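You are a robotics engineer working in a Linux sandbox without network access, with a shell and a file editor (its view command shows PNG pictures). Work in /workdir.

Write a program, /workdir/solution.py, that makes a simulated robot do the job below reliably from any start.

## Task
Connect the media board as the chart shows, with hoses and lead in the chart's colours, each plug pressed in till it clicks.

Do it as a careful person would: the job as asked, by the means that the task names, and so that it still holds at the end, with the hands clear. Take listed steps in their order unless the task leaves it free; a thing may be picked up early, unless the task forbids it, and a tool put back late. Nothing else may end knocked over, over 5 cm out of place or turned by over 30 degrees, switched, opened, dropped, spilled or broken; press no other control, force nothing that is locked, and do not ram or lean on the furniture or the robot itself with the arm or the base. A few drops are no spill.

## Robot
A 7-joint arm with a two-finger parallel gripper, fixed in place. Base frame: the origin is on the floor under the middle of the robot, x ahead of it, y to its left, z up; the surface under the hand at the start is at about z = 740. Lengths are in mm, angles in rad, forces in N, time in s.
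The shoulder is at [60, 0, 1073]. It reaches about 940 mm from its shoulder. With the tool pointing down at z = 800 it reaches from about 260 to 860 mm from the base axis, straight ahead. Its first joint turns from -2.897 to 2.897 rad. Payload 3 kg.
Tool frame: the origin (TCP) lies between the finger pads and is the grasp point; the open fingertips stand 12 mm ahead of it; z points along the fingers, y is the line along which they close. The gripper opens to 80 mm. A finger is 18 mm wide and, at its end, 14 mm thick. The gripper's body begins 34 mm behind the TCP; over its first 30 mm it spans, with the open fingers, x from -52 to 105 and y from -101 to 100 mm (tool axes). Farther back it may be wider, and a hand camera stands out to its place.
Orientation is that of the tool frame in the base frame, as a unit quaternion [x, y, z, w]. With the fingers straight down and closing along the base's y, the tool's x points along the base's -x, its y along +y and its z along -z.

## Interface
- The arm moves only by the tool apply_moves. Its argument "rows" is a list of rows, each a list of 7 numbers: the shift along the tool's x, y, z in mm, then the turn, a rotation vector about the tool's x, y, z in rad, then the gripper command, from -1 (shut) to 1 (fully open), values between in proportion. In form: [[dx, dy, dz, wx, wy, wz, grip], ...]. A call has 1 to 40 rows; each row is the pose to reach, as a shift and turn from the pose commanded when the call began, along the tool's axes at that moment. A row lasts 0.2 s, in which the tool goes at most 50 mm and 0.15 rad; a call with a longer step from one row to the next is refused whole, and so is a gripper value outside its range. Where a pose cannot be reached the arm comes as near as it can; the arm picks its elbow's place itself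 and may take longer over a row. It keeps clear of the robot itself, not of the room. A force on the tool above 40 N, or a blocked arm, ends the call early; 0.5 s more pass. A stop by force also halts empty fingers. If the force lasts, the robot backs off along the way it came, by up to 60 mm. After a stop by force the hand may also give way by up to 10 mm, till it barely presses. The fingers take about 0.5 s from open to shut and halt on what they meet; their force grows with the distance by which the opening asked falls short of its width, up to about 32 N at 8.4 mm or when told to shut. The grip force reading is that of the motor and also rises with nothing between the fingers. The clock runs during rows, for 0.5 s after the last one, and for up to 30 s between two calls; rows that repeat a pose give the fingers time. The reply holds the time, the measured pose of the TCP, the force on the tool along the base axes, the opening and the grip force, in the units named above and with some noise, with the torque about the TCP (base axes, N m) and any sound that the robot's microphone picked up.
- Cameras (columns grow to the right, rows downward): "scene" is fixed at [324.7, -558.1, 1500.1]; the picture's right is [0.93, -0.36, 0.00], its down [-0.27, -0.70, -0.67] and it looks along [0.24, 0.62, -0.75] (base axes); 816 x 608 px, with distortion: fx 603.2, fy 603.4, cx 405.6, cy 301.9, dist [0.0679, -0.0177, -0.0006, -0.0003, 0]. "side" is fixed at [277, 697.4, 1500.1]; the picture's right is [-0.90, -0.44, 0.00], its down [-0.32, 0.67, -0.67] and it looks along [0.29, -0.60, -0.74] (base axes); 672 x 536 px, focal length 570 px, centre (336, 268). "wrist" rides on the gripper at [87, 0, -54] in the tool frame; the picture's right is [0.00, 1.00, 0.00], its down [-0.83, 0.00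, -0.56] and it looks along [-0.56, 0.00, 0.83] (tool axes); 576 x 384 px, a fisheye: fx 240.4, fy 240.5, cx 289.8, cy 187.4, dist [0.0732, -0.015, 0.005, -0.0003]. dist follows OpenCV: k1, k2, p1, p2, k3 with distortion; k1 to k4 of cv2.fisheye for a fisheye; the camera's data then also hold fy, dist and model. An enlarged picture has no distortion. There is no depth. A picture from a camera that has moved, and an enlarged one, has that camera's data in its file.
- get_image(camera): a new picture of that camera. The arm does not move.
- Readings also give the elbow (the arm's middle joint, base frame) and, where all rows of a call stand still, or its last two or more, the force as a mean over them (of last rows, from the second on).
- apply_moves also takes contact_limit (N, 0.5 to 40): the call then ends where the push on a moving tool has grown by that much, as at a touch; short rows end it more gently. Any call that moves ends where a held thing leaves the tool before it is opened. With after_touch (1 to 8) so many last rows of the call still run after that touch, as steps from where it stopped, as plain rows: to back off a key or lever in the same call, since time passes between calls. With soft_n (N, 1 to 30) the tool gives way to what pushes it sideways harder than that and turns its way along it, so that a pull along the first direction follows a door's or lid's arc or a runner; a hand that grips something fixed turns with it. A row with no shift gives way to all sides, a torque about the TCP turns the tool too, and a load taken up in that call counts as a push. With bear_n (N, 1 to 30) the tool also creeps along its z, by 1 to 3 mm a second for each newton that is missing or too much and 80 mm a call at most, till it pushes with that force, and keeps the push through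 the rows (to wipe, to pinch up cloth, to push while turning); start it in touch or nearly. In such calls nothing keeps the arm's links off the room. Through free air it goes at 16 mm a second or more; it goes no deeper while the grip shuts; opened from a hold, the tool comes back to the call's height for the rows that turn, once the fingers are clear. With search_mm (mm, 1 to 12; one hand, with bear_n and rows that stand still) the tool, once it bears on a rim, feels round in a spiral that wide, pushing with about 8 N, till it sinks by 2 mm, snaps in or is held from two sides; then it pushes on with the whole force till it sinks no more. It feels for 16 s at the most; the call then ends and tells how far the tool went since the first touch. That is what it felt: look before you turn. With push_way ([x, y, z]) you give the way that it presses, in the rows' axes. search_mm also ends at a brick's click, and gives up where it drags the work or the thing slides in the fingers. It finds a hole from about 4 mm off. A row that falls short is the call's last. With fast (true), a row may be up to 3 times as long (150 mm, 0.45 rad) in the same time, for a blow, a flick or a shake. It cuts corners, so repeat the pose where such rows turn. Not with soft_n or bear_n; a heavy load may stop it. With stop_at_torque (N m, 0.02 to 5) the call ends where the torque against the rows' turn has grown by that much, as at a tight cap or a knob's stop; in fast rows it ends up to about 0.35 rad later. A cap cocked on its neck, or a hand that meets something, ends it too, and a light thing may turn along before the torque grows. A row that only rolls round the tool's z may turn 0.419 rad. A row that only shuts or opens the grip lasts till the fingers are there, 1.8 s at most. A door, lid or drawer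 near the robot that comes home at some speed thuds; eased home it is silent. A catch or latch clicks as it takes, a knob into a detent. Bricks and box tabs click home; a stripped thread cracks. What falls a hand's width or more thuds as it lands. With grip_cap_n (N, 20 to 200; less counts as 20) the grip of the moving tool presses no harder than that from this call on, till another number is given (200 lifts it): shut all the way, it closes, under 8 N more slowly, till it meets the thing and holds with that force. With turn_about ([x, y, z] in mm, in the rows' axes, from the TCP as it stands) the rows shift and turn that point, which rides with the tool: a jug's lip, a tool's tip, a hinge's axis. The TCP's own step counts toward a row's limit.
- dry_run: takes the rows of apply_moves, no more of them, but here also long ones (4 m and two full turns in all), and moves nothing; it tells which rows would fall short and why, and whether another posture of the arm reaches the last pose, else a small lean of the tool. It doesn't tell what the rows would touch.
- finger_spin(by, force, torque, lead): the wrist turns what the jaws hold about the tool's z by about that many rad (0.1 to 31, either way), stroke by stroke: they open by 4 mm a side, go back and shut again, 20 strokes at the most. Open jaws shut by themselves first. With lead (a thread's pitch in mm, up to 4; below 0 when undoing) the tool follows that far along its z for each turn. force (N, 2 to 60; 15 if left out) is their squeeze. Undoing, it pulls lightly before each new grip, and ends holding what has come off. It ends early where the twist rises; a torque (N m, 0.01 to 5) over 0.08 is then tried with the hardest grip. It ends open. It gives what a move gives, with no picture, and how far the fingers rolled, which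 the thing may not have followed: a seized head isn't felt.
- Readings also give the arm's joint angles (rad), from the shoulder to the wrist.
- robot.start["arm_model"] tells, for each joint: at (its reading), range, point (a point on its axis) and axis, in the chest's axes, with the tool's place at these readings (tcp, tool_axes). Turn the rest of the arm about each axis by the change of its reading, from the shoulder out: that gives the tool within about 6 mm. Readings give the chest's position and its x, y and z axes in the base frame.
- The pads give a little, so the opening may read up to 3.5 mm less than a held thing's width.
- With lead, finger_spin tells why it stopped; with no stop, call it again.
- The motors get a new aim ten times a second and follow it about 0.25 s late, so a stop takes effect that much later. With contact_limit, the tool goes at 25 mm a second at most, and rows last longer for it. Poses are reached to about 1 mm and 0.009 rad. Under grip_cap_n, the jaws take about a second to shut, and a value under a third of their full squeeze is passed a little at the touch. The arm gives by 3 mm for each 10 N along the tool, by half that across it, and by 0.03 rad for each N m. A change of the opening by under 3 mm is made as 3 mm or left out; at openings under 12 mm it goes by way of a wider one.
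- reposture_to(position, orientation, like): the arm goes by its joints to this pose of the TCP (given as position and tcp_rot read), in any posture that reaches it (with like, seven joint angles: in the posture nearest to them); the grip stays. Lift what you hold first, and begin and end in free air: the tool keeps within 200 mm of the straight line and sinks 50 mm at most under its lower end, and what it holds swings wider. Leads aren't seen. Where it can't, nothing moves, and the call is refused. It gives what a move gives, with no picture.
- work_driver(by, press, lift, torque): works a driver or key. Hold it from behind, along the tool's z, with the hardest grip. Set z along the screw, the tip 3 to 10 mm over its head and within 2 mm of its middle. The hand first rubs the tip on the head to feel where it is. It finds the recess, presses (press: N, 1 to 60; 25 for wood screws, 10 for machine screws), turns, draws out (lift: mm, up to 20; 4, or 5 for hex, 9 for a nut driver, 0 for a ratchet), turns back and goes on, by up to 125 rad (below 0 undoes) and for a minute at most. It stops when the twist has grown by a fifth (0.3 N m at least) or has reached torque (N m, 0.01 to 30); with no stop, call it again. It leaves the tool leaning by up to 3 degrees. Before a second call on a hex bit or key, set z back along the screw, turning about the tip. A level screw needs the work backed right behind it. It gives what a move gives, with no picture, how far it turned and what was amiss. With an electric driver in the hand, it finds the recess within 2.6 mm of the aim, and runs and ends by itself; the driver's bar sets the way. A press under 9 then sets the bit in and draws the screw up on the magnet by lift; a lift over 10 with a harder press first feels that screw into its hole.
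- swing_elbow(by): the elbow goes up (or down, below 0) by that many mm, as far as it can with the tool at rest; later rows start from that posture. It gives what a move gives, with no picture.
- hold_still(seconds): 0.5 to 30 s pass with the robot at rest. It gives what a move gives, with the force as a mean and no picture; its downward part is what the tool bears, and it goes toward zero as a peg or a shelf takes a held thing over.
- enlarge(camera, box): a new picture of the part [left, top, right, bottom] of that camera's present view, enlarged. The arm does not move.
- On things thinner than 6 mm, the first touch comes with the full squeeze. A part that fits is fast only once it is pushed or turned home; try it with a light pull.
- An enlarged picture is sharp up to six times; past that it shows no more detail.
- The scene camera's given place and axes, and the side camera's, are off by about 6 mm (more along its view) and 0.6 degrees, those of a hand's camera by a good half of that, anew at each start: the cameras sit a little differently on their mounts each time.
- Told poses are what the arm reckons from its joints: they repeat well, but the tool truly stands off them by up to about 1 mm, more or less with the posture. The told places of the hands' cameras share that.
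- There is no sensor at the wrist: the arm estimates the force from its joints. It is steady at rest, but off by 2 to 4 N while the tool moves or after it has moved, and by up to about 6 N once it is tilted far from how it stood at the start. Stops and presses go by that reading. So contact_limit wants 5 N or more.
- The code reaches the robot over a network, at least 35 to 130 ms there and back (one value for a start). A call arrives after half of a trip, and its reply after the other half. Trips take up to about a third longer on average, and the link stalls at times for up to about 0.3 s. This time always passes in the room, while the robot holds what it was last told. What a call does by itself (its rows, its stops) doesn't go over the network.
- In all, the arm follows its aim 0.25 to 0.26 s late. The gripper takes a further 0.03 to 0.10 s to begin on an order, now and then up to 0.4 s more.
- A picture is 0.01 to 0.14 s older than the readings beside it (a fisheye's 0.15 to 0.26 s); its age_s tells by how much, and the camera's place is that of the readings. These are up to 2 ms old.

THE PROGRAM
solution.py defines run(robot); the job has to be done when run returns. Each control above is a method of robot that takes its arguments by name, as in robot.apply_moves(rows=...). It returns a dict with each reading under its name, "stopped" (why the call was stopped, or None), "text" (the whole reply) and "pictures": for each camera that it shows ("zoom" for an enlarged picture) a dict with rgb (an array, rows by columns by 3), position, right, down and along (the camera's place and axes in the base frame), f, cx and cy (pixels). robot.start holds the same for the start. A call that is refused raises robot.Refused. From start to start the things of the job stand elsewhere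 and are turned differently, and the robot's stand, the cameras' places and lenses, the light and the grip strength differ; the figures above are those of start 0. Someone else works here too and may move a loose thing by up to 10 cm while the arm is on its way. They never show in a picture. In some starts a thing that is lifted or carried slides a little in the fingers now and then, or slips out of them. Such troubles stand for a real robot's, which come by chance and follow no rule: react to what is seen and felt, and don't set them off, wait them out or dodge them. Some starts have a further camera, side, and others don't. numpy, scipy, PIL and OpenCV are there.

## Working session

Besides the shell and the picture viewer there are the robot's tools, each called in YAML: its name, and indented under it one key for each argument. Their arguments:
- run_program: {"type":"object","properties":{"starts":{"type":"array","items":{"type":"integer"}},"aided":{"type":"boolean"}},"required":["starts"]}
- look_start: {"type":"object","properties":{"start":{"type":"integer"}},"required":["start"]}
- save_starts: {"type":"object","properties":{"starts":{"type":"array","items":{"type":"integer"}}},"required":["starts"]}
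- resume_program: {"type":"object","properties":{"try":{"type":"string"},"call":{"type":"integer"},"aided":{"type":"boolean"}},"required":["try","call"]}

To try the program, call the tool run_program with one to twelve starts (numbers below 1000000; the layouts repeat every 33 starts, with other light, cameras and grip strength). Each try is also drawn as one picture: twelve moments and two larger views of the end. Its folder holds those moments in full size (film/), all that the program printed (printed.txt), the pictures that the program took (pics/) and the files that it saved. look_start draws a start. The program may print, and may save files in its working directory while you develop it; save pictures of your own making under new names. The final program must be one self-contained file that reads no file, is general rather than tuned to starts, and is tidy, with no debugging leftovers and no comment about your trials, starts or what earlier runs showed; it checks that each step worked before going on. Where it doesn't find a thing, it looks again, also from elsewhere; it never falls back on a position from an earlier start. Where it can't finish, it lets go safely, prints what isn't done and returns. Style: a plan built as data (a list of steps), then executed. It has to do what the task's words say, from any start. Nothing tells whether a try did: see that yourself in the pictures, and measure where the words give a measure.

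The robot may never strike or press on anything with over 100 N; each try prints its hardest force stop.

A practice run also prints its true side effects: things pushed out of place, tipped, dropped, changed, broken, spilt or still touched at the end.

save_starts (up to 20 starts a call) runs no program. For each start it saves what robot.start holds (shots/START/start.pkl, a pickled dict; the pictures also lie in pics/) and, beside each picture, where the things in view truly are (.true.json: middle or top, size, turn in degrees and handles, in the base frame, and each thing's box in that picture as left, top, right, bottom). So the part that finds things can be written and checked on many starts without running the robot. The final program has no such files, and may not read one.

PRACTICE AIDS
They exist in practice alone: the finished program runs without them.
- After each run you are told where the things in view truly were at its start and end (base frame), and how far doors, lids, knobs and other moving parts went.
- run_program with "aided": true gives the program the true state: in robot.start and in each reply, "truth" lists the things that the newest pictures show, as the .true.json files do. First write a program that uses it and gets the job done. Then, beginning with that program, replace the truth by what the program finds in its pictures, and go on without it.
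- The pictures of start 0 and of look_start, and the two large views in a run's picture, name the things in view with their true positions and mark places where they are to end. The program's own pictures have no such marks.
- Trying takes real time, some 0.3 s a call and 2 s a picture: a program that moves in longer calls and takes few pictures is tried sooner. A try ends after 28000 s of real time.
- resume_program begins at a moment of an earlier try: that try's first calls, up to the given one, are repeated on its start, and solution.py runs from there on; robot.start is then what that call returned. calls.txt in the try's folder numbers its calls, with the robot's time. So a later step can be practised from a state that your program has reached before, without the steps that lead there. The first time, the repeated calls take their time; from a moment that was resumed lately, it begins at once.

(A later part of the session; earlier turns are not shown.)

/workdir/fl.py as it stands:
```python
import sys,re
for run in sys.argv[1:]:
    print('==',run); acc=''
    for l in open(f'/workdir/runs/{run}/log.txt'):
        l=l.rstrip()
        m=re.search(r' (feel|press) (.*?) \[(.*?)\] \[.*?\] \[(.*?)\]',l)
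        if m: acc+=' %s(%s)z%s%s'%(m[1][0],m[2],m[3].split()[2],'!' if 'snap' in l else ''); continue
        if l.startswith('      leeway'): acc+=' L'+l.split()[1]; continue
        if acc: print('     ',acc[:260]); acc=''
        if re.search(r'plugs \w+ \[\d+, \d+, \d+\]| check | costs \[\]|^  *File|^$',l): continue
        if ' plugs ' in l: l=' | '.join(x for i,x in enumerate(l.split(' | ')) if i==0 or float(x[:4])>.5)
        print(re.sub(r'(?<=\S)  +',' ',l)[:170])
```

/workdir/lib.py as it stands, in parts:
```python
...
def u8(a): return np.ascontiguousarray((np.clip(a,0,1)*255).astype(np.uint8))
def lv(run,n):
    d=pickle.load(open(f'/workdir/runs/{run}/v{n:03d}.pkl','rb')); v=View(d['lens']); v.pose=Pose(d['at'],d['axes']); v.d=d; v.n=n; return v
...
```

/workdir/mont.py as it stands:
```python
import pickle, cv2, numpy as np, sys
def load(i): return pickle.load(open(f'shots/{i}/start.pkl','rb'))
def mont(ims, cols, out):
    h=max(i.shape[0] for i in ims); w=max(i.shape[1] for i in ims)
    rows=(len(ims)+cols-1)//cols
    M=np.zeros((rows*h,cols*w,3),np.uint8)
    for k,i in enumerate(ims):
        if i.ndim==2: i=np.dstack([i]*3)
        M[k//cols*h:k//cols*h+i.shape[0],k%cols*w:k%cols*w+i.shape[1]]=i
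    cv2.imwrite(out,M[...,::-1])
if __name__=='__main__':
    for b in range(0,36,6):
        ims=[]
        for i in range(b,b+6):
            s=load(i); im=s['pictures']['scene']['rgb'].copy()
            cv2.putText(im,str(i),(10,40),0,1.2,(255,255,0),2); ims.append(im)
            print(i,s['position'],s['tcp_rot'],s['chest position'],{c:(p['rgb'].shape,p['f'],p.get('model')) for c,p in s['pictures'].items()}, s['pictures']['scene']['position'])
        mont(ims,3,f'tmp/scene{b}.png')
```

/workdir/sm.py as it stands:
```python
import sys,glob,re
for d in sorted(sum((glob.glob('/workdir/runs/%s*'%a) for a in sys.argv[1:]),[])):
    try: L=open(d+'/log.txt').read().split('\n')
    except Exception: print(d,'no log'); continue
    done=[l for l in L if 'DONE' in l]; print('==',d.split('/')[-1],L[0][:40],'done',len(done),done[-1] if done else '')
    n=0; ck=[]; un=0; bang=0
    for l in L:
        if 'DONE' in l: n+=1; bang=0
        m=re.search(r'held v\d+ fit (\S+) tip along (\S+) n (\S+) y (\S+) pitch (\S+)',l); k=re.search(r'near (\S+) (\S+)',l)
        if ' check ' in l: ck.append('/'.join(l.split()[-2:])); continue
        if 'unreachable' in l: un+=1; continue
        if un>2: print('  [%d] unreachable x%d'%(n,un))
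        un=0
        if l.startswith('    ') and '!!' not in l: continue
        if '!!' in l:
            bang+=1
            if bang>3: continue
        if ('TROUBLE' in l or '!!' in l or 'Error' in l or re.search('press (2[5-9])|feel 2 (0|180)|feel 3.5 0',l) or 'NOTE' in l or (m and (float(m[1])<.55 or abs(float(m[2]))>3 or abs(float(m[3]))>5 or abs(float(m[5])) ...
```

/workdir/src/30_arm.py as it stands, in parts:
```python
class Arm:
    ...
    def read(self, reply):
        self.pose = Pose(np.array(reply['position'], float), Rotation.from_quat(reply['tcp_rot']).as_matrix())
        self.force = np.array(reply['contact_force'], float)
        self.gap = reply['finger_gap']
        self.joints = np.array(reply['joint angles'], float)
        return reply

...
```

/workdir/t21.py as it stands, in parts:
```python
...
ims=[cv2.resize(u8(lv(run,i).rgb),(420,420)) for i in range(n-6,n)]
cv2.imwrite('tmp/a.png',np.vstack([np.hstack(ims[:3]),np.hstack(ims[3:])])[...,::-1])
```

run_program:
  starts: [19,3,4,5,7,8]

```text
start 19: the program ran to its end; ended at 556 s after 384 calls; force stops 0; side effects: none; picture: runs/028_start19/film.png
truly, at the start (base frame, mm): blue hose middle [389.0, -99.0, 744.0]; blue hose plug middle [380.0, 51.0, 747.0], turned -177.0 degrees; blue hose plug middle [399.0, -248.0, 747.0], turned -178.0 degrees; blue hose middle [539.0, 360.0, 744.0]; blue hose plug middle [591.0, 501.0, 747.0], turned 159.0 degrees; blue hose plug middle [488.0, 220.0, 747.0], turned 158.0 degrees; red hose middle [394.0, 354.0, 744.0]; red hose plug middle [391.0, 503.0, 747.0], turned -176.0 degrees; red hose plug middle [398.0, 204.0, 747.0], turned -177.0 degrees; red hose middle [489.0, -30.0, 744.0]; red hose plug middle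 [496.0, 119.0, 747.0], turned 179.0 degrees; red hose plug middle [482.0, -180.0, 747.0], turned 178.0 degrees; yellow hose middle [447.0, 360.0, 744.0]; yellow hose plug middle [447.0, 509.0, 747.0], turned -179.0 degrees; yellow hose plug middle [448.0, 210.0, 747.0], turned -180.0 degrees; yellow hose middle [425.0, -72.0, 744.0]
truly, at the end (base frame, mm): blue hose middle [700.0, 31.0, 879.0]; blue hose plug middle [698.0, 92.0, 803.0], turned 80.0 degrees; blue hose plug middle [698.0, -38.0, 803.0], turned -118.0 degrees; blue hose middle [700.0, 257.0, 879.0]; blue hose plug middle [698.0, 188.0, 803.0], turned 54.0 degrees; blue hose plug middle [698.0, 318.0, 803.0], turned -125.0 degrees; red hose middle [652.0, 244.0, 875.0]; red hose plug middle [645.0, 162.0, 803.0], turned 67.0 degrees; red hose plug middle [657.0, 318.0, 803.0], turned -141.0 degrees; red hose middle [614.0, 20.0, 880.0]; red hose plug middle [592.0, -38.0, 803.0], turned 115.0 degrees; red hose plug middle [645.0, 68.0, 803.0], turned -133.0 degrees; yellow hose middle [591.0, 254.0, 879.0]; yellow hose plug middle [592.0, 188.0, 803.0], turned 45.0 degrees; yellow hose plug middle [587.0, 318.0, 803.0], turned -135.0 degrees; yellow hose middle [620.0, 29.0, 877.0]
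torch cold: it found no way there; nothing moved.
All plugs have clicked and are home.

start 3: the program ran to its end; ended at 726 s after 493 calls; force stops 0; side effects: mb black6 b is still touched; picture: runs/028_start3/film.png
truly, at the start (base frame, mm): blue hose middle [420.0, -28.0, 744.0]; blue hose plug middle [420.0, 122.0, 747.0], turned 179.0 degrees; blue hose plug middle [420.0, -177.0, 747.0], turned 178.0 degrees; blue hose middle [600.0, 432.0, 745.0]; blue hose plug middle [618.0, 580.0, 747.0], turned 175.0 degrees; blue hose plug middle [582.0, 283.0, 747.0], turned -9.0 degrees; red hose middle [429.0, 365.0, 744.0]; red hose plug middle [427.0, 515.0, 747.0], turned -177.0 degrees; red hose plug middle [430.0, 216.0, 747.0], turned -178.0 degrees; red hose middle [502.0, -76.0, 750.0]; red hose plug middle [493.0, 74.0, 747.0], turned 3.0 degrees; red hose plug middle [501.0, -225.0, 748.0], turned 180.0 degrees; yellow hose middle [492.0, 305.0, 744.0]; yellow hose plug middle [490.0, 455.0, 747.0], turned -179.0 degrees; yellow hose plug middle [494.0, 156.0, 747.0], turned -179.0 degrees; yellow hose middle [516.0, -15.0, 744.0]
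truly, at the end (base frame, mm): blue hose middle [750.0, 32.0, 879.0]; blue hose middle [749.0, 256.0, 878.0]; blue hose plug middle [748.0, 188.0, 803.0], turned 9.0 degrees; blue hose plug middle [748.0, 318.0, 803.0], turned -97.0 degrees; red hose middle [700.0, 243.0, 875.0]; red hose plug middle [707.0, 318.0, 803.0], turned -139.0 degrees; red hose middle [662.0, 22.0, 880.0]; yellow hose middle [625.0, 268.0, 849.0]; yellow hose plug middle [581.0, 317.0, 762.0], turned -157.0 degrees; yellow hose middle [670.0, 30.0, 877.0]; black signal lead middle [635.0, 240.0, 797.0]; black signal plug middle [695.0, 215.0, 803.0], turned -17.0 degrees; black signal plug middle [500.0, 246.0, 770.0], turned 82.0 degrees; hose chart middle [924.0, 260.0, 873.0], turned -84.0 degrees
supply alarm: its plug had to be drawn clear first.
supply alarm: its plug had to be drawn clear first.
supply alarm: its plug had to be drawn clear first.
supply alarm: its plug had to be drawn clear first.
supply alarm: its plug had to be drawn clear first.
supply alarm: its plug had to be drawn clear first.
supply alarm: its plug had to be drawn clear first.
supply alarm: its plug had to be drawn clear first.

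start 4: the program ran to its end; ended at 646 s after 450 calls; force stops 1, the hardest at 40 N; side effects: none; picture: runs/028_start4/film.png
truly, at the start (base frame, mm): blue hose middle [531.0, -138.0, 744.0]; blue hose plug middle [521.0, 12.0, 747.0], turned -177.0 degrees; blue hose plug middle [542.0, -287.0, 747.0], turned -178.0 degrees; blue hose middle [659.0, 303.0, 744.0]; blue hose plug middle [655.0, 453.0, 747.0], turned -179.0 degrees; blue hose plug middle [663.0, 154.0, 747.0], turned 180.0 degrees; red hose middle [545.0, 286.0, 744.0]; red hose plug middle [549.0, 436.0, 747.0], turned -179.0 degrees; red hose plug middle [540.0, 137.0, 747.0], turned 180.0 degrees; red hose middle [634.0, -75.0, 744.0]; red hose plug middle [629.0, 74.0, 747.0], turned -176.0 degrees; red hose plug middle [639.0, -225.0, 747.0], turned -177.0 degrees; yellow hose middle [603.0, 286.0, 744.0]; yellow hose plug middle [598.0, 435.0, 747.0], turned -177.0 degrees; yellow hose plug middle [608.0, 137.0, 747.0], turned -178.0 degrees; yellow hose middle [582.0, -153.0, 744.0]
truly, at the end (base frame, mm): blue hose middle [849.0, -20.0, 879.0]; blue hose plug middle [848.0, 42.0, 803.0], turned 77.0 degrees; blue hose plug middle [848.0, -88.0, 803.0], turned -117.0 degrees; blue hose middle [850.0, 207.0, 879.0]; blue hose plug middle [848.0, 138.0, 803.0], turned 53.0 degrees; blue hose plug middle [848.0, 268.0, 803.0], turned -129.0 degrees; red hose middle [802.0, 193.0, 875.0]; red hose plug middle [795.0, 112.0, 803.0], turned 66.0 degrees; red hose plug middle [807.0, 268.0, 803.0], turned -140.0 degrees; red hose middle [762.0, -27.0, 879.0]; red hose plug middle [742.0, -88.0, 803.0], turned 120.0 degrees; red hose plug middle [796.0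, 18.0, 803.0], turned -132.0 degrees; yellow hose middle [742.0, 205.0, 879.0]; yellow hose plug middle [742.0, 138.0, 803.0], turned 45.0 degrees; yellow hose plug middle [737.0, 268.0, 803.0], turned -131.0 degrees; yellow hose middle [767.0, -22.0, 876.0]
valve out: the plug did not click.
All plugs have clicked and are home.

start 5: the program ran to its end; ended at 549 s after 376 calls; force stops 0; side effects: none; picture: runs/028_start5/film.png
truly, at the start (base frame, mm): blue hose middle [458.0, -178.0, 744.0]; blue hose plug middle [458.0, -29.0, 747.0], turned 179.0 degrees; blue hose plug middle [459.0, -328.0, 747.0], turned 178.0 degrees; blue hose middle [578.0, 221.0, 744.0]; blue hose plug middle [612.0, 367.0, 747.0], turned 166.0 degrees; blue hose plug middle [544.0, 75.0, 747.0], turned 165.0 degrees; red hose middle [447.0, 224.0, 744.0]; red hose plug middle [443.0, 373.0, 747.0], turned -177.0 degrees; red hose plug middle [450.0, 74.0, 747.0], turned -178.0 degrees; red hose middle [534.0, -188.0, 744.0]; red hose plug middle [533.0, -39.0, 747.0], turned -177.0 degrees; red hose plug middle [536.0, -338.0, 747.0], turned -178.0 degrees; yellow hose middle [489.0, 258.0, 744.0]; yellow hose plug middle [496.0, 408.0, 747.0], turned 178.0 degrees; yellow hose plug middle [482.0, 109.0, 747.0], turned 177.0 degrees; yellow hose middle [496.0, -159.0, 744.0]
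truly, at the end (base frame, mm): blue hose middle [749.0, -69.0, 879.0]; blue hose plug middle [748.0, -8.0, 803.0], turned 79.0 degrees; blue hose plug middle [748.0, -138.0, 803.0], turned -117.0 degrees; blue hose middle [748.0, 157.0, 879.0]; blue hose plug middle [748.0, 88.0, 803.0], turned 51.0 degrees; blue hose plug middle [748.0, 218.0, 803.0], turned -130.0 degrees; red hose middle [703.0, 143.0, 875.0]; red hose plug middle [695.0, 62.0, 803.0], turned 66.0 degrees; red hose plug middle [707.0, 218.0, 803.0], turned -139.0 degrees; red hose middle [663.0, -77.0, 879.0]; red hose plug middle [642.0, -138.0, 803.0], turned 116.0 degrees; red hose plug middle [695.0, -32.0, 803.0], turned -136.0 degrees; yellow hose middle [640.0, 155.0, 879.0]; yellow hose plug middle [642.0, 88.0, 803.0], turned 44.0 degrees; yellow hose plug middle [637.0, 218.0, 803.0], turned -133.0 degrees; yellow hose middle [670.0, -71.0, 877.0]
All plugs have clicked and are home.

start 7: the program ran to its end; ended at 590 s after 429 calls; force stops 0; side effects: none; picture: runs/028_start7/film.png
truly, at the start (base frame, mm): blue hose middle [580.0, -166.0, 744.0]; blue hose plug middle [561.0, -18.0, 747.0], turned -174.0 degrees; blue hose plug middle [598.0, -315.0, 747.0], turned -175.0 degrees; blue hose middle [641.0, 306.0, 744.0]; blue hose plug middle [669.0, 453.0, 747.0], turned 169.0 degrees; blue hose plug middle [614.0, 159.0, 747.0], turned 168.0 degrees; red hose middle [492.0, 354.0, 744.0]; red hose plug middle [500.0, 503.0, 747.0], turned 179.0 degrees; red hose plug middle [483.0, 204.0, 747.0], turned 178.0 degrees; red hose middle [641.0, -71.0, 744.0]; red hose plug middle [593.0, 71.0, 747.0], turned -159.0 degrees; red hose plug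 middle [690.0, -212.0, 747.0], turned -160.0 degrees; yellow hose middle [585.0, 365.0, 744.0]; yellow hose plug middle [617.0, 511.0, 747.0], turned 168.0 degrees; yellow hose plug middle [553.0, 219.0, 747.0], turned 168.0 degrees; yellow hose middle [534.0, -11.0, 744.0]
truly, at the end (base frame, mm): blue hose middle [798.0, 256.0, 879.0]; blue hose plug middle [798.0, 318.0, 803.0], turned 33.0 degrees; blue hose plug middle [798.0, 188.0, 803.0], turned -127.0 degrees; blue hose middle [801.0, 31.0, 879.0]; blue hose plug middle [798.0, 92.0, 803.0], turned 98.0 degrees; blue hose plug middle [798.0, -38.0, 803.0], turned -117.0 degrees; red hose middle [750.0, 243.0, 875.0]; red hose plug middle [745.0, 162.0, 803.0], turned 66.0 degrees; red hose plug middle [757.0, 318.0, 803.0], turned -140.0 degrees; red hose middle [712.0, 23.0, 879.0]; red hose plug middle [692.0, -38.0, 803.0], turned 126.0 degrees; red hose plug middle [745.0, 68.0, 803.0], turned -133.0 degrees; yellow hose middle [691.0, 255.0, 880.0]; yellow hose plug middle [692.0, 188.0, 803.0], turned 46.0 degrees; yellow hose plug middle [687.0, 318.0, 803.0], turned -136.0 degrees; yellow hose middle [719.0, 28.0, 877.0]
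torch cold: its plug had to be drawn clear first.
All plugs have clicked and are home.

start 8: the program ran to its end; ended at 544 s after 387 calls; force stops 0; side effects: none; picture: runs/028_start8/film.png
truly, at the start (base frame, mm): blue hose middle [496.0, -49.0, 744.0]; blue hose plug middle [505.0, 100.0, 747.0], turned 175.0 degrees; blue hose plug middle [487.0, -199.0, 747.0], turned 175.0 degrees; blue hose middle [625.0, 392.0, 744.0]; blue hose plug middle [623.0, 542.0, 747.0], turned 180.0 degrees; blue hose plug middle [626.0, 243.0, 747.0], turned 179.0 degrees; red hose middle [481.0, 399.0, 744.0]; red hose plug middle [487.0, 549.0, 747.0], turned 180.0 degrees; red hose plug middle [475.0, 250.0, 747.0], turned 179.0 degrees; red hose middle [589.0, 14.0, 744.0]; red hose plug middle [595.0, 163.0, 747.0], turned 171.0 degrees; red hose plug middle [584.0, -136.0, 747.0], turned 173.0 degrees; yellow hose middle [537.0, 356.0, 744.0]; yellow hose plug middle [522.0, 505.0, 747.0], turned -174.0 degrees; yellow hose plug middle [551.0, 207.0, 747.0], turned -175.0 degrees; yellow hose middle [605.0, -101.0, 744.0]
truly, at the end (base frame, mm): blue hose middle [801.0, 81.0, 879.0]; blue hose plug middle [798.0, 142.0, 803.0], turned 73.0 degrees; blue hose plug middle [799.0, 12.0, 803.0], turned -118.0 degrees; blue hose middle [797.0, 307.0, 879.0]; blue hose plug middle [798.0, 238.0, 803.0], turned 54.0 degrees; blue hose plug middle [798.0, 368.0, 803.0], turned -148.0 degrees; red hose middle [752.0, 293.0, 875.0]; red hose plug middle [745.0, 212.0, 803.0], turned 67.0 degrees; red hose plug middle [757.0, 368.0, 803.0], turned -138.0 degrees; red hose middle [712.0, 73.0, 879.0]; red hose plug middle [745.0, 118.0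, 803.0], turned 41.0 degrees; red hose plug middle [692.0, 12.0, 803.0], turned -54.0 degrees; yellow hose middle [693.0, 305.0, 879.0]; yellow hose plug middle [692.0, 238.0, 803.0], turned 45.0 degrees; yellow hose plug middle [687.0, 368.0, 803.0], turned -135.0 degrees; yellow hose middle [719.0, 79.0, 877.0]
All plugs have clicked and are home.
```

```bash
cd /workdir; python3 sm.py 028
```

```text
== 028_start19  22.5 board [645.9 140.3 740.4] [-1.4 -4 done 14 541.4 DONE valve out wall 690 call 369
  [8] 329.2 TROUBLE torch cold it found no way there; nothing moved 80.0
  [12] 503.6  held v62 fit 0.59 tip along 4.4 n -6.3 y 0.3 pitch -8.9 gap 14.6 [-0.2  0.3  0.2  2.3  1.6  0.4 -2.3]
  [13] 532.1  held v66 fit 0.53 tip along 3.3 n -4.0 y 1.0 pitch -7.3 gap 14.3 [-0.9  0.7  1.   2.5  0.4 -0.3 -1.2]
== 028_start3  24.7 board [694.4 140.2 740.1] [-2.   2 done 13 649.6 DONE valve out wall 728 call 430
  [5] 241.2 near 0.66 87 8 65
  [5]    !! 245.7 apply_moves stopped in row 3: the force on the tool changed by as much as was asked; the commanded pose now lies on the row's line, as far along as the tool g
  [5] 249.4 TROUBLE supply alarm its plug had to be drawn clear first 14.0
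  [5] 264.5 near 0.69 82 -7 65
  [5] 271.8 TROUBLE supply alarm its plug had to be drawn clear first 14.8
  [5] 286.8 near 0.71 119 -7 65
  [5] 293.9 TROUBLE supply alarm its plug had to be drawn clear first 14.8
  [5] 309.0 near 0.69 160 -8 65
  [5] 316.2 TROUBLE supply alarm its plug had to be drawn clear first 14.8
  [5] 331.6 near 0.67 182 -7 90
  [5] 339.0 TROUBLE supply alarm its plug had to be drawn clear first 14.0
  [8] 482.4  held v59 fit 0.63 tip along 3.6 n -3.9 y 0.2 pitch -7.4 gap 14.2 [-0.4  0.8  0.5  2.   0.1 -0.1 -0.7]
  [13] 672.0 near 0.68 96 -5 65
  [13] 679.2 TROUBLE supply alarm its plug had to be drawn clear first 14.8
  [13] 696.0 near 0.7 94 10 65
  [13] 703.2 TROUBLE supply alarm its plug had to be drawn clear first 14.0
  [13] 718.0 near 0.66 122 13 65
  [13]    !! 722.7 apply_moves stopped in row 3: the force on the tool changed by as much as was asked; the commanded pose now lies on the row's line, as far along as the tool g
  [13] 725.8 TROUBLE supply alarm its plug had to be drawn clear first 13.5
  [13] RuntimeError: enough
== 028_start4  24.4 board [795.9  90.2 740.5] [ 2.9 -0 done 14 631.4 DONE valve out wall 797 call 436
  [0]  63.8  feel 2 0 [1.5 1.7 0.1] [ 0.3 -0.5 -0.1] [1.8 1.5 8.5] 13.9 []
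  [4] 196.9 near 0.69 48 93 46
  [4]    !! 226.2 apply_moves stopped in row 2: the force on the tool passed its limit at 40 N (the readings are from after the stop); the commanded pose is now the measured on
  [13] 546.3  press 25 -4 0 [ 2.6  0.9 -8.5] [ 0.  -6.  -0.1] [ 5.3  4.9 28.9] 13.9 ['stops so far: 1, the hardest at 40 N']
  [13] 547.5  press 25 4 0 [ 6.5  1.8 -8.5] [ 0.2  2.5 -0.3] [ 4.9  4.6 26.8] 13.9 ['stops so far: 1, the hardest at 40 N']
  [13] 548.8  press 28 0 0 [ 6.1  1.7 -8.9] [ 0.2 -1.4  0. ] [ 9.   4.6 28.7] 13.9 ['stops so far: 1, the hardest at 40 N']
  [13] 549.8  press 28 -2 0 [ 5.1  1.7 -9.2] [-0.  -4.  -0.3] [10.2  5.4 29.3] 13.9 ['stops so far: 1, the hardest at 40 N']
  [13] 553.6  held v67 fit 0.59 tip along -4.2 n -2.2 y 0.2 pitch -2.3 gap 13.9 [-0.2  0.7  0.2  2.  -0.3 -0.1 -0. ]
  [13] 560.7  feel 2 0 [ 2.1  0.6 -2. ] [ 0.4 -0.2  0.3] [-0.2  2.2  5.7] 13.9 ['stops so far: 1, the hardest at 40 N']
  [13] 568.9  press 25 -4 0 [ 3.4  0.7 -6. ] [ 0.4 -6.  -0.3] [ 8.4  2.2 29.6] 13.9 ['stops so far: 1, the hardest at 40 N']
  [13] 570.1  press 25 4 0 [ 7.1  1.6 -6.4] [ 0.3  2.5 -0.2] [ 6.   3.  28.2] 13.9 ['stops so far: 1, the hardest at 40 N']
  [13] 571.3  press 28 0 0 [ 6.5  1.4 -7.1] [ 0.3 -2.  -0. ] [10.5  3.3 29.8] 13.9 ['stops so far: 1, the hardest at 40 N']
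  [13] 572.3  press 28 -2 0 [ 6.2  1.3 -7.5] [ 0.5 -4.1 -0.3] [11.4  6.3 29.8] 13.9 ['stops so far: 1, the hardest at 40 N']
  [13] 588.7  press 25 -4 0 [ -1.4  -0.6 -13.9] [ 0.1 -4.4 -0.3] [-6.5  1.6 23.1] 13.9 ['stops so far: 1, the hardest at 40 N']
  [13] 589.9  press 25 4 0 [  1.4   0.7 -14.5] [ 0.   4.  -0.1] [-8.   1.7 17.8] 13.9 ['stops so far: 1, the hardest at 40 N']
  [13] 591.1  press 28 0 0 [  0.7   0.3 -14.8] [ 0.  -0.  -0.3] [-7.2  0.4 25.7] 13.9 ['stops so far: 1, the hardest at 40 N']
  [13] 592.2  press 28 -2 0 [ -0.3   0.1 -14.8] [ 0.1 -2.4 -0.3] [-4.2  1.2 24.1] 13.9 ['stops so far: 1, the hardest at 40 N']
  [13] 595.8 TROUBLE valve out the plug did not click 13.9
== 028_start5  23.1 board [695.5  40.5 740.1] [ 0.9 -0 done 14 534.5 DONE valve out wall 680 call 362
  [0]    !! 38.8 apply_moves stopped in row 3: the force on the tool changed by as much as was asked; the commanded pose now lies on the row's line, as far along as the tool go
  [12] 495.4  held v62 fit 0.61 tip along 3.9 n -4.7 y 1.3 pitch -7.6 gap 14.8 [-0.4  0.5  0.1  2.1  1.3  0.5 -2.1]
  [13] 529.3  feel 2 0 [ 1.1  0.5 -3.5] [ 0.1 -0.2 -0.2] [-2.3  0.2  8.7] 14.8 []
== 028_start7  22.9 board [745.4 140.3 740.3] [-1.1 -1 done 14 577.0 DONE valve out wall 714 call 415
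  [1]  90.5  held v18 fit 0.52 tip along -0.4 n 0.8 y -0.0 pitch -4.6 gap 13.8 [ 0.7  1.  -0.4  1.4 -0.4  0.3  1.2]
  [3] 159.0  held v26 fit 0.54 tip along 0.7 n 2.3 y 0.7 pitch -2.8 gap 13.8 [ 0.8  0.9 -0.5  1.7 -0.4  0.1  1. ]
  [4]    !! 194.4 apply_moves stopped in row 4: the force on the tool changed by as much as was asked; the commanded pose now lies on the row's line, as far along as the tool g
  [4] 194.4  NOTE lower err [-0.5 -0.1  3.2] [-0.8 -0.3  1.6] [-0.06, -0.09, 0.02]
  [4]    !! 195.8 apply_moves stopped in row 3: the force on the tool changed by as much as was asked; the commanded pose now lies on the row's line, as far along as the tool g
  [6] 295.8  feel 2 0 [1.1 0.8 0.2] [ 0.2 -0.5  0.2] [-3.  -3.1 12.3] 13.8 []
  [8] 353.8 near 0.61 104 78 90
  [8] 361.0 TROUBLE torch cold its plug had to be drawn clear first 13.5
  [12] 538.1  held v75 fit 0.62 tip along 1.9 n -3.3 y 0.2 pitch -9.5 gap 14.0 [-0.1  0.5  0.   2.   1.4  0.4 -2.1]
  [13] 570.6  feel 2 0 [ 1.8  0.2 -3.1] [0.2 0.1 0.2] [-2.8 -1.5  4.1] 13.8 []
== 028_start8  23.3 board [744.9 189.6 740. ] [ 2.4  1 done 14 529.7 DONE valve out wall 686 call 373
  [4] 181.7 near 0.7 79 94 43
  [4] 212.5  press 25 -4 0 [ -1.5  -0.2 -15.1] [ 0.3 -5.1  0.2] [-2.5 -3.6 18.4] 13.9 ['heard: snap']
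  [10] 402.9 near 0.71 49 -90 40
```

```bash
cd /workdir && python3 fl.py 028_start3 | grep -A36 "DONE supply warm" | cut -c1-170; python3 fl.py 028_start4 | grep -A32 "DONE torch warm" | cut -c1-250; python3 - <<'EOF'
from lib import *
import re
L=open('runs/028_start3/log.txt').read(); i=L.index('DONE switch sig'); n=[int(x) for x in re.search(r'plugs black \[(.*?)\]',L[i:])[1].split(',')]
ims=[cv2.resize(u8(lv('028_start3',k).rgb),(450,450)) for k in n]
for f in ('s05','t02'):
    t=cv2.imread(f'runs/028_start3/{f}.png')
    if t is not None: ims.append(cv2.resize(t[...,::-1],(560,450)))
cv2.imwrite('tmp/a.png',np.hstack(ims)[...,::-1])
EOF
```

```text
177.9 DONE supply warm wall 232 call 118
185.6 plugs black [23, 24]
190.5 plugs black [25, 26] 0.68 [-113.1 -83.6 6.3] 98 1
190.5 costs [40, 46, 52]
       L-0.82 L-1.32 L-0.42 L0.24
196.3 near 0.65 40 -79 46
200.3 down err [-0.3 -0.1 0.9] [-1.9 0.8 4. ] [] [ 0.2 0.7 -0.3 2.1 1.3 1. 0.3]
217.6 held v28 fit 0.65 tip along 0.2 n -0.2 y 0.1 pitch 0.3 gap 14.0 [ 1.4 1.2 -0.9 2. 1.2 0. 0.2]
       L0.43
217.6 seat -15 [-0. -0.] [ 6.7 14.9] 2.0 [ 0.7 -0.5]
       f(0 0)z-3.9 p(18 0 0)z-13.1!
227.6 DONE switch sig wall 290 call 146
237.5 plugs black [29, 30] 0.73 [-127. 146.2 7. ] -175 -12
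       L1.04
241.2 near 0.66 87 8 65
   !! 245.7 apply_moves stopped in row 3: the force on the tool changed by as much as was asked; the commanded pose now lies on the row's line, as far along as the tool g
245.7 down err [-0.1 -0.8 3.3] [ 0.7 -0.7 3.3] ["stopped in row 3: the force on the tool changed by as much as was asked; the commanded pose now lies on the row's line, a
249.4 TROUBLE supply alarm its plug had to be drawn clear first 14.0
260.7 plugs black [32, 33] 0.73 [-155.5 168.1 8.9] 172 -1
       L1.04
264.5 near 0.69 82 -7 65
268.5 down err [ 0.4 -0.1 -0.5] [ 1.4 -0.5 1.9] [] [0.4 0.8 0.1 1.8 0.2 1. 0.5]
271.8 TROUBLE supply alarm its plug had to be drawn clear first 14.8
283.1 plugs black [35, 36] 0.73 [-158.6 170.5 8.9] 172 0
       L1.04
286.8 near 0.71 119 -7 65
290.9 down err [-0.6 -0.6 0. ] [0.7 0.2 0.5] [] [0.5 0.7 0. 1.8 0.3 1. 0.4]
293.9 TROUBLE supply alarm its plug had to be drawn clear first 14.8
305.3 plugs black [38, 39] 0.74 [-158.8 170.9 8.9] 172 0
       L1.04
309.0 near 0.69 160 -8 65
313.1 down err [-0.1 -0.1 -0.1] [0.6 0. 1.1] [] [ 0.5 0.7 -0. 1.8 0.3 1. 0.4]
316.2 TROUBLE supply alarm its plug had to be drawn clear first 14.8
327.5 plugs black [41, 42] 0.74 [-157.3 169.5 9.3] 173 0
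       L0.87
331.6 near 0.67 182 -7 90
335.6 down err [ 0.2 -0.2 0.5] [-0.5 0.8 1.5] [] [ 0.7 0.7 -0.1 2. -0.2 0.6 0.9]
515.6 DONE torch warm wall 651 call 342
521.1 plugs yellow [63, 64] 0.73 [-156.1 -44. 20.1] 143 -46
521.1 costs [17, 18, 18, 18, 18, 19]
       L0.31
524.7 near 0.69 17 -32 37
528.8 down err [ 0.1 -0.5 -0.3] [-0.4 1.1 1.1] ['stops so far: 1, the hardest at 40 N'] [-0.2 0.6 0.3 2. -0.1 0.5 0.6]
533.4 held v66 fit 0.63 tip along 2.4 n -2.1 y 0.9 pitch 3.2 gap 14.5 [-0.2 0.7 0.2 2.1 -0.3 -0.2 -0. ]
       L0.40
533.4 seat 15 [-0. -0.] [ 7.2 19.6] 9.0 [-0.4 0.4]
       f(0 0)z-2.7 p(18 0 0)z-5.3 p(22 0 0)z-6.6 p(23 -2 0)z-8.3 p(23 2 0)z-8.2 p(24 0 1.5)z-8.4 p(24 0 -1.5)z-8.4 p(25 -4 0)z-8.5 p(25 4 0)z-8.5 p(28 0 0)z-8.9 p(28 -2 0)z-9.2
553.6 held v67 fit 0.59 tip along -4.2 n -2.2 y 0.2 pitch -2.3 gap 13.9 [-0.2 0.7 0.2 2. -0.3 -0.1 -0. ]
       L0.33
553.6 seat 15 [0. 0.] [ 3.3 18.4] 11.0 [-0.2 0.2]
       f(0 0)z-1.1 f(2 0)z-2. p(18 0 0)z-4.2 p(22 0 0)z-4.5 p(23 -2 0)z-4.9 p(23 2 0)z-5.1 p(24 0 1.5)z-5.6 p(24 0 -1.5)z-5.8 p(25 -4 0)z-6. p(25 4 0)z-6.4 p(28 0 0)z-7.1 p(28 -2 0)z-7.5
576.2 held v68 fit 0.57 tip along -1.7 n 2.0 y 0.8 pitch 5.1 gap 13.9 [-0.2 0.7 0.2 2.1 -0.3 -0.2 -0. ]
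       L0.47
576.2 seat 15 [-0. -0.] [ 2.8 18.2] 8.0 [0.9 0.2]
       f(0 0)z-4.3 p(18 0 0)z-6.3 p(22 0 0)z-8.3 p(23 -2 0)z-10.5 p(23 2 0)z-13.2 p(24 0 1.5)z-13.8 p(24 0 -1.5)z-14. p(25 -4 0)z-13.9 p(25 4 0)z-14.5 p(28 0 0)z-14.8 p(28 -2 0)z-14.8
595.8 TROUBLE valve out the plug did not click 13.9
608.7 plugs yellow [69, 70] 0.72 [-149.3 -46.9 20.1] 170 -47
608.7 costs [36, 36, 36, 37, 37, 37]
       L0.31
612.3 near 0.63 36 -5 37
616.3 down err [ 0.7 -0.4 0.4] [ 0. 0.6 -0.1] ['stops so far: 1, the hardest at 40 N'] [-0.2 0.7 0.3 2. -0.2 0.6 0.2]
620.4 held v72 fit 0.70 tip along 0.5 n 1.2 y -0.2 pitch -7.2 gap 13.9 [-0.2 0.7 0.2 2.1 -0.3 -0.2 -0.1]
       L0.11
620.4 seat 15 [ 0. -0.] [ 7.8 20.3] 19.0 [ 0.9 -0.1]
       f(0 0)z-2.4 p(18 0 0)z-8.9 p(22 0 0)z-13.5!
631.4 DONE valve out wall 797 call 436
```

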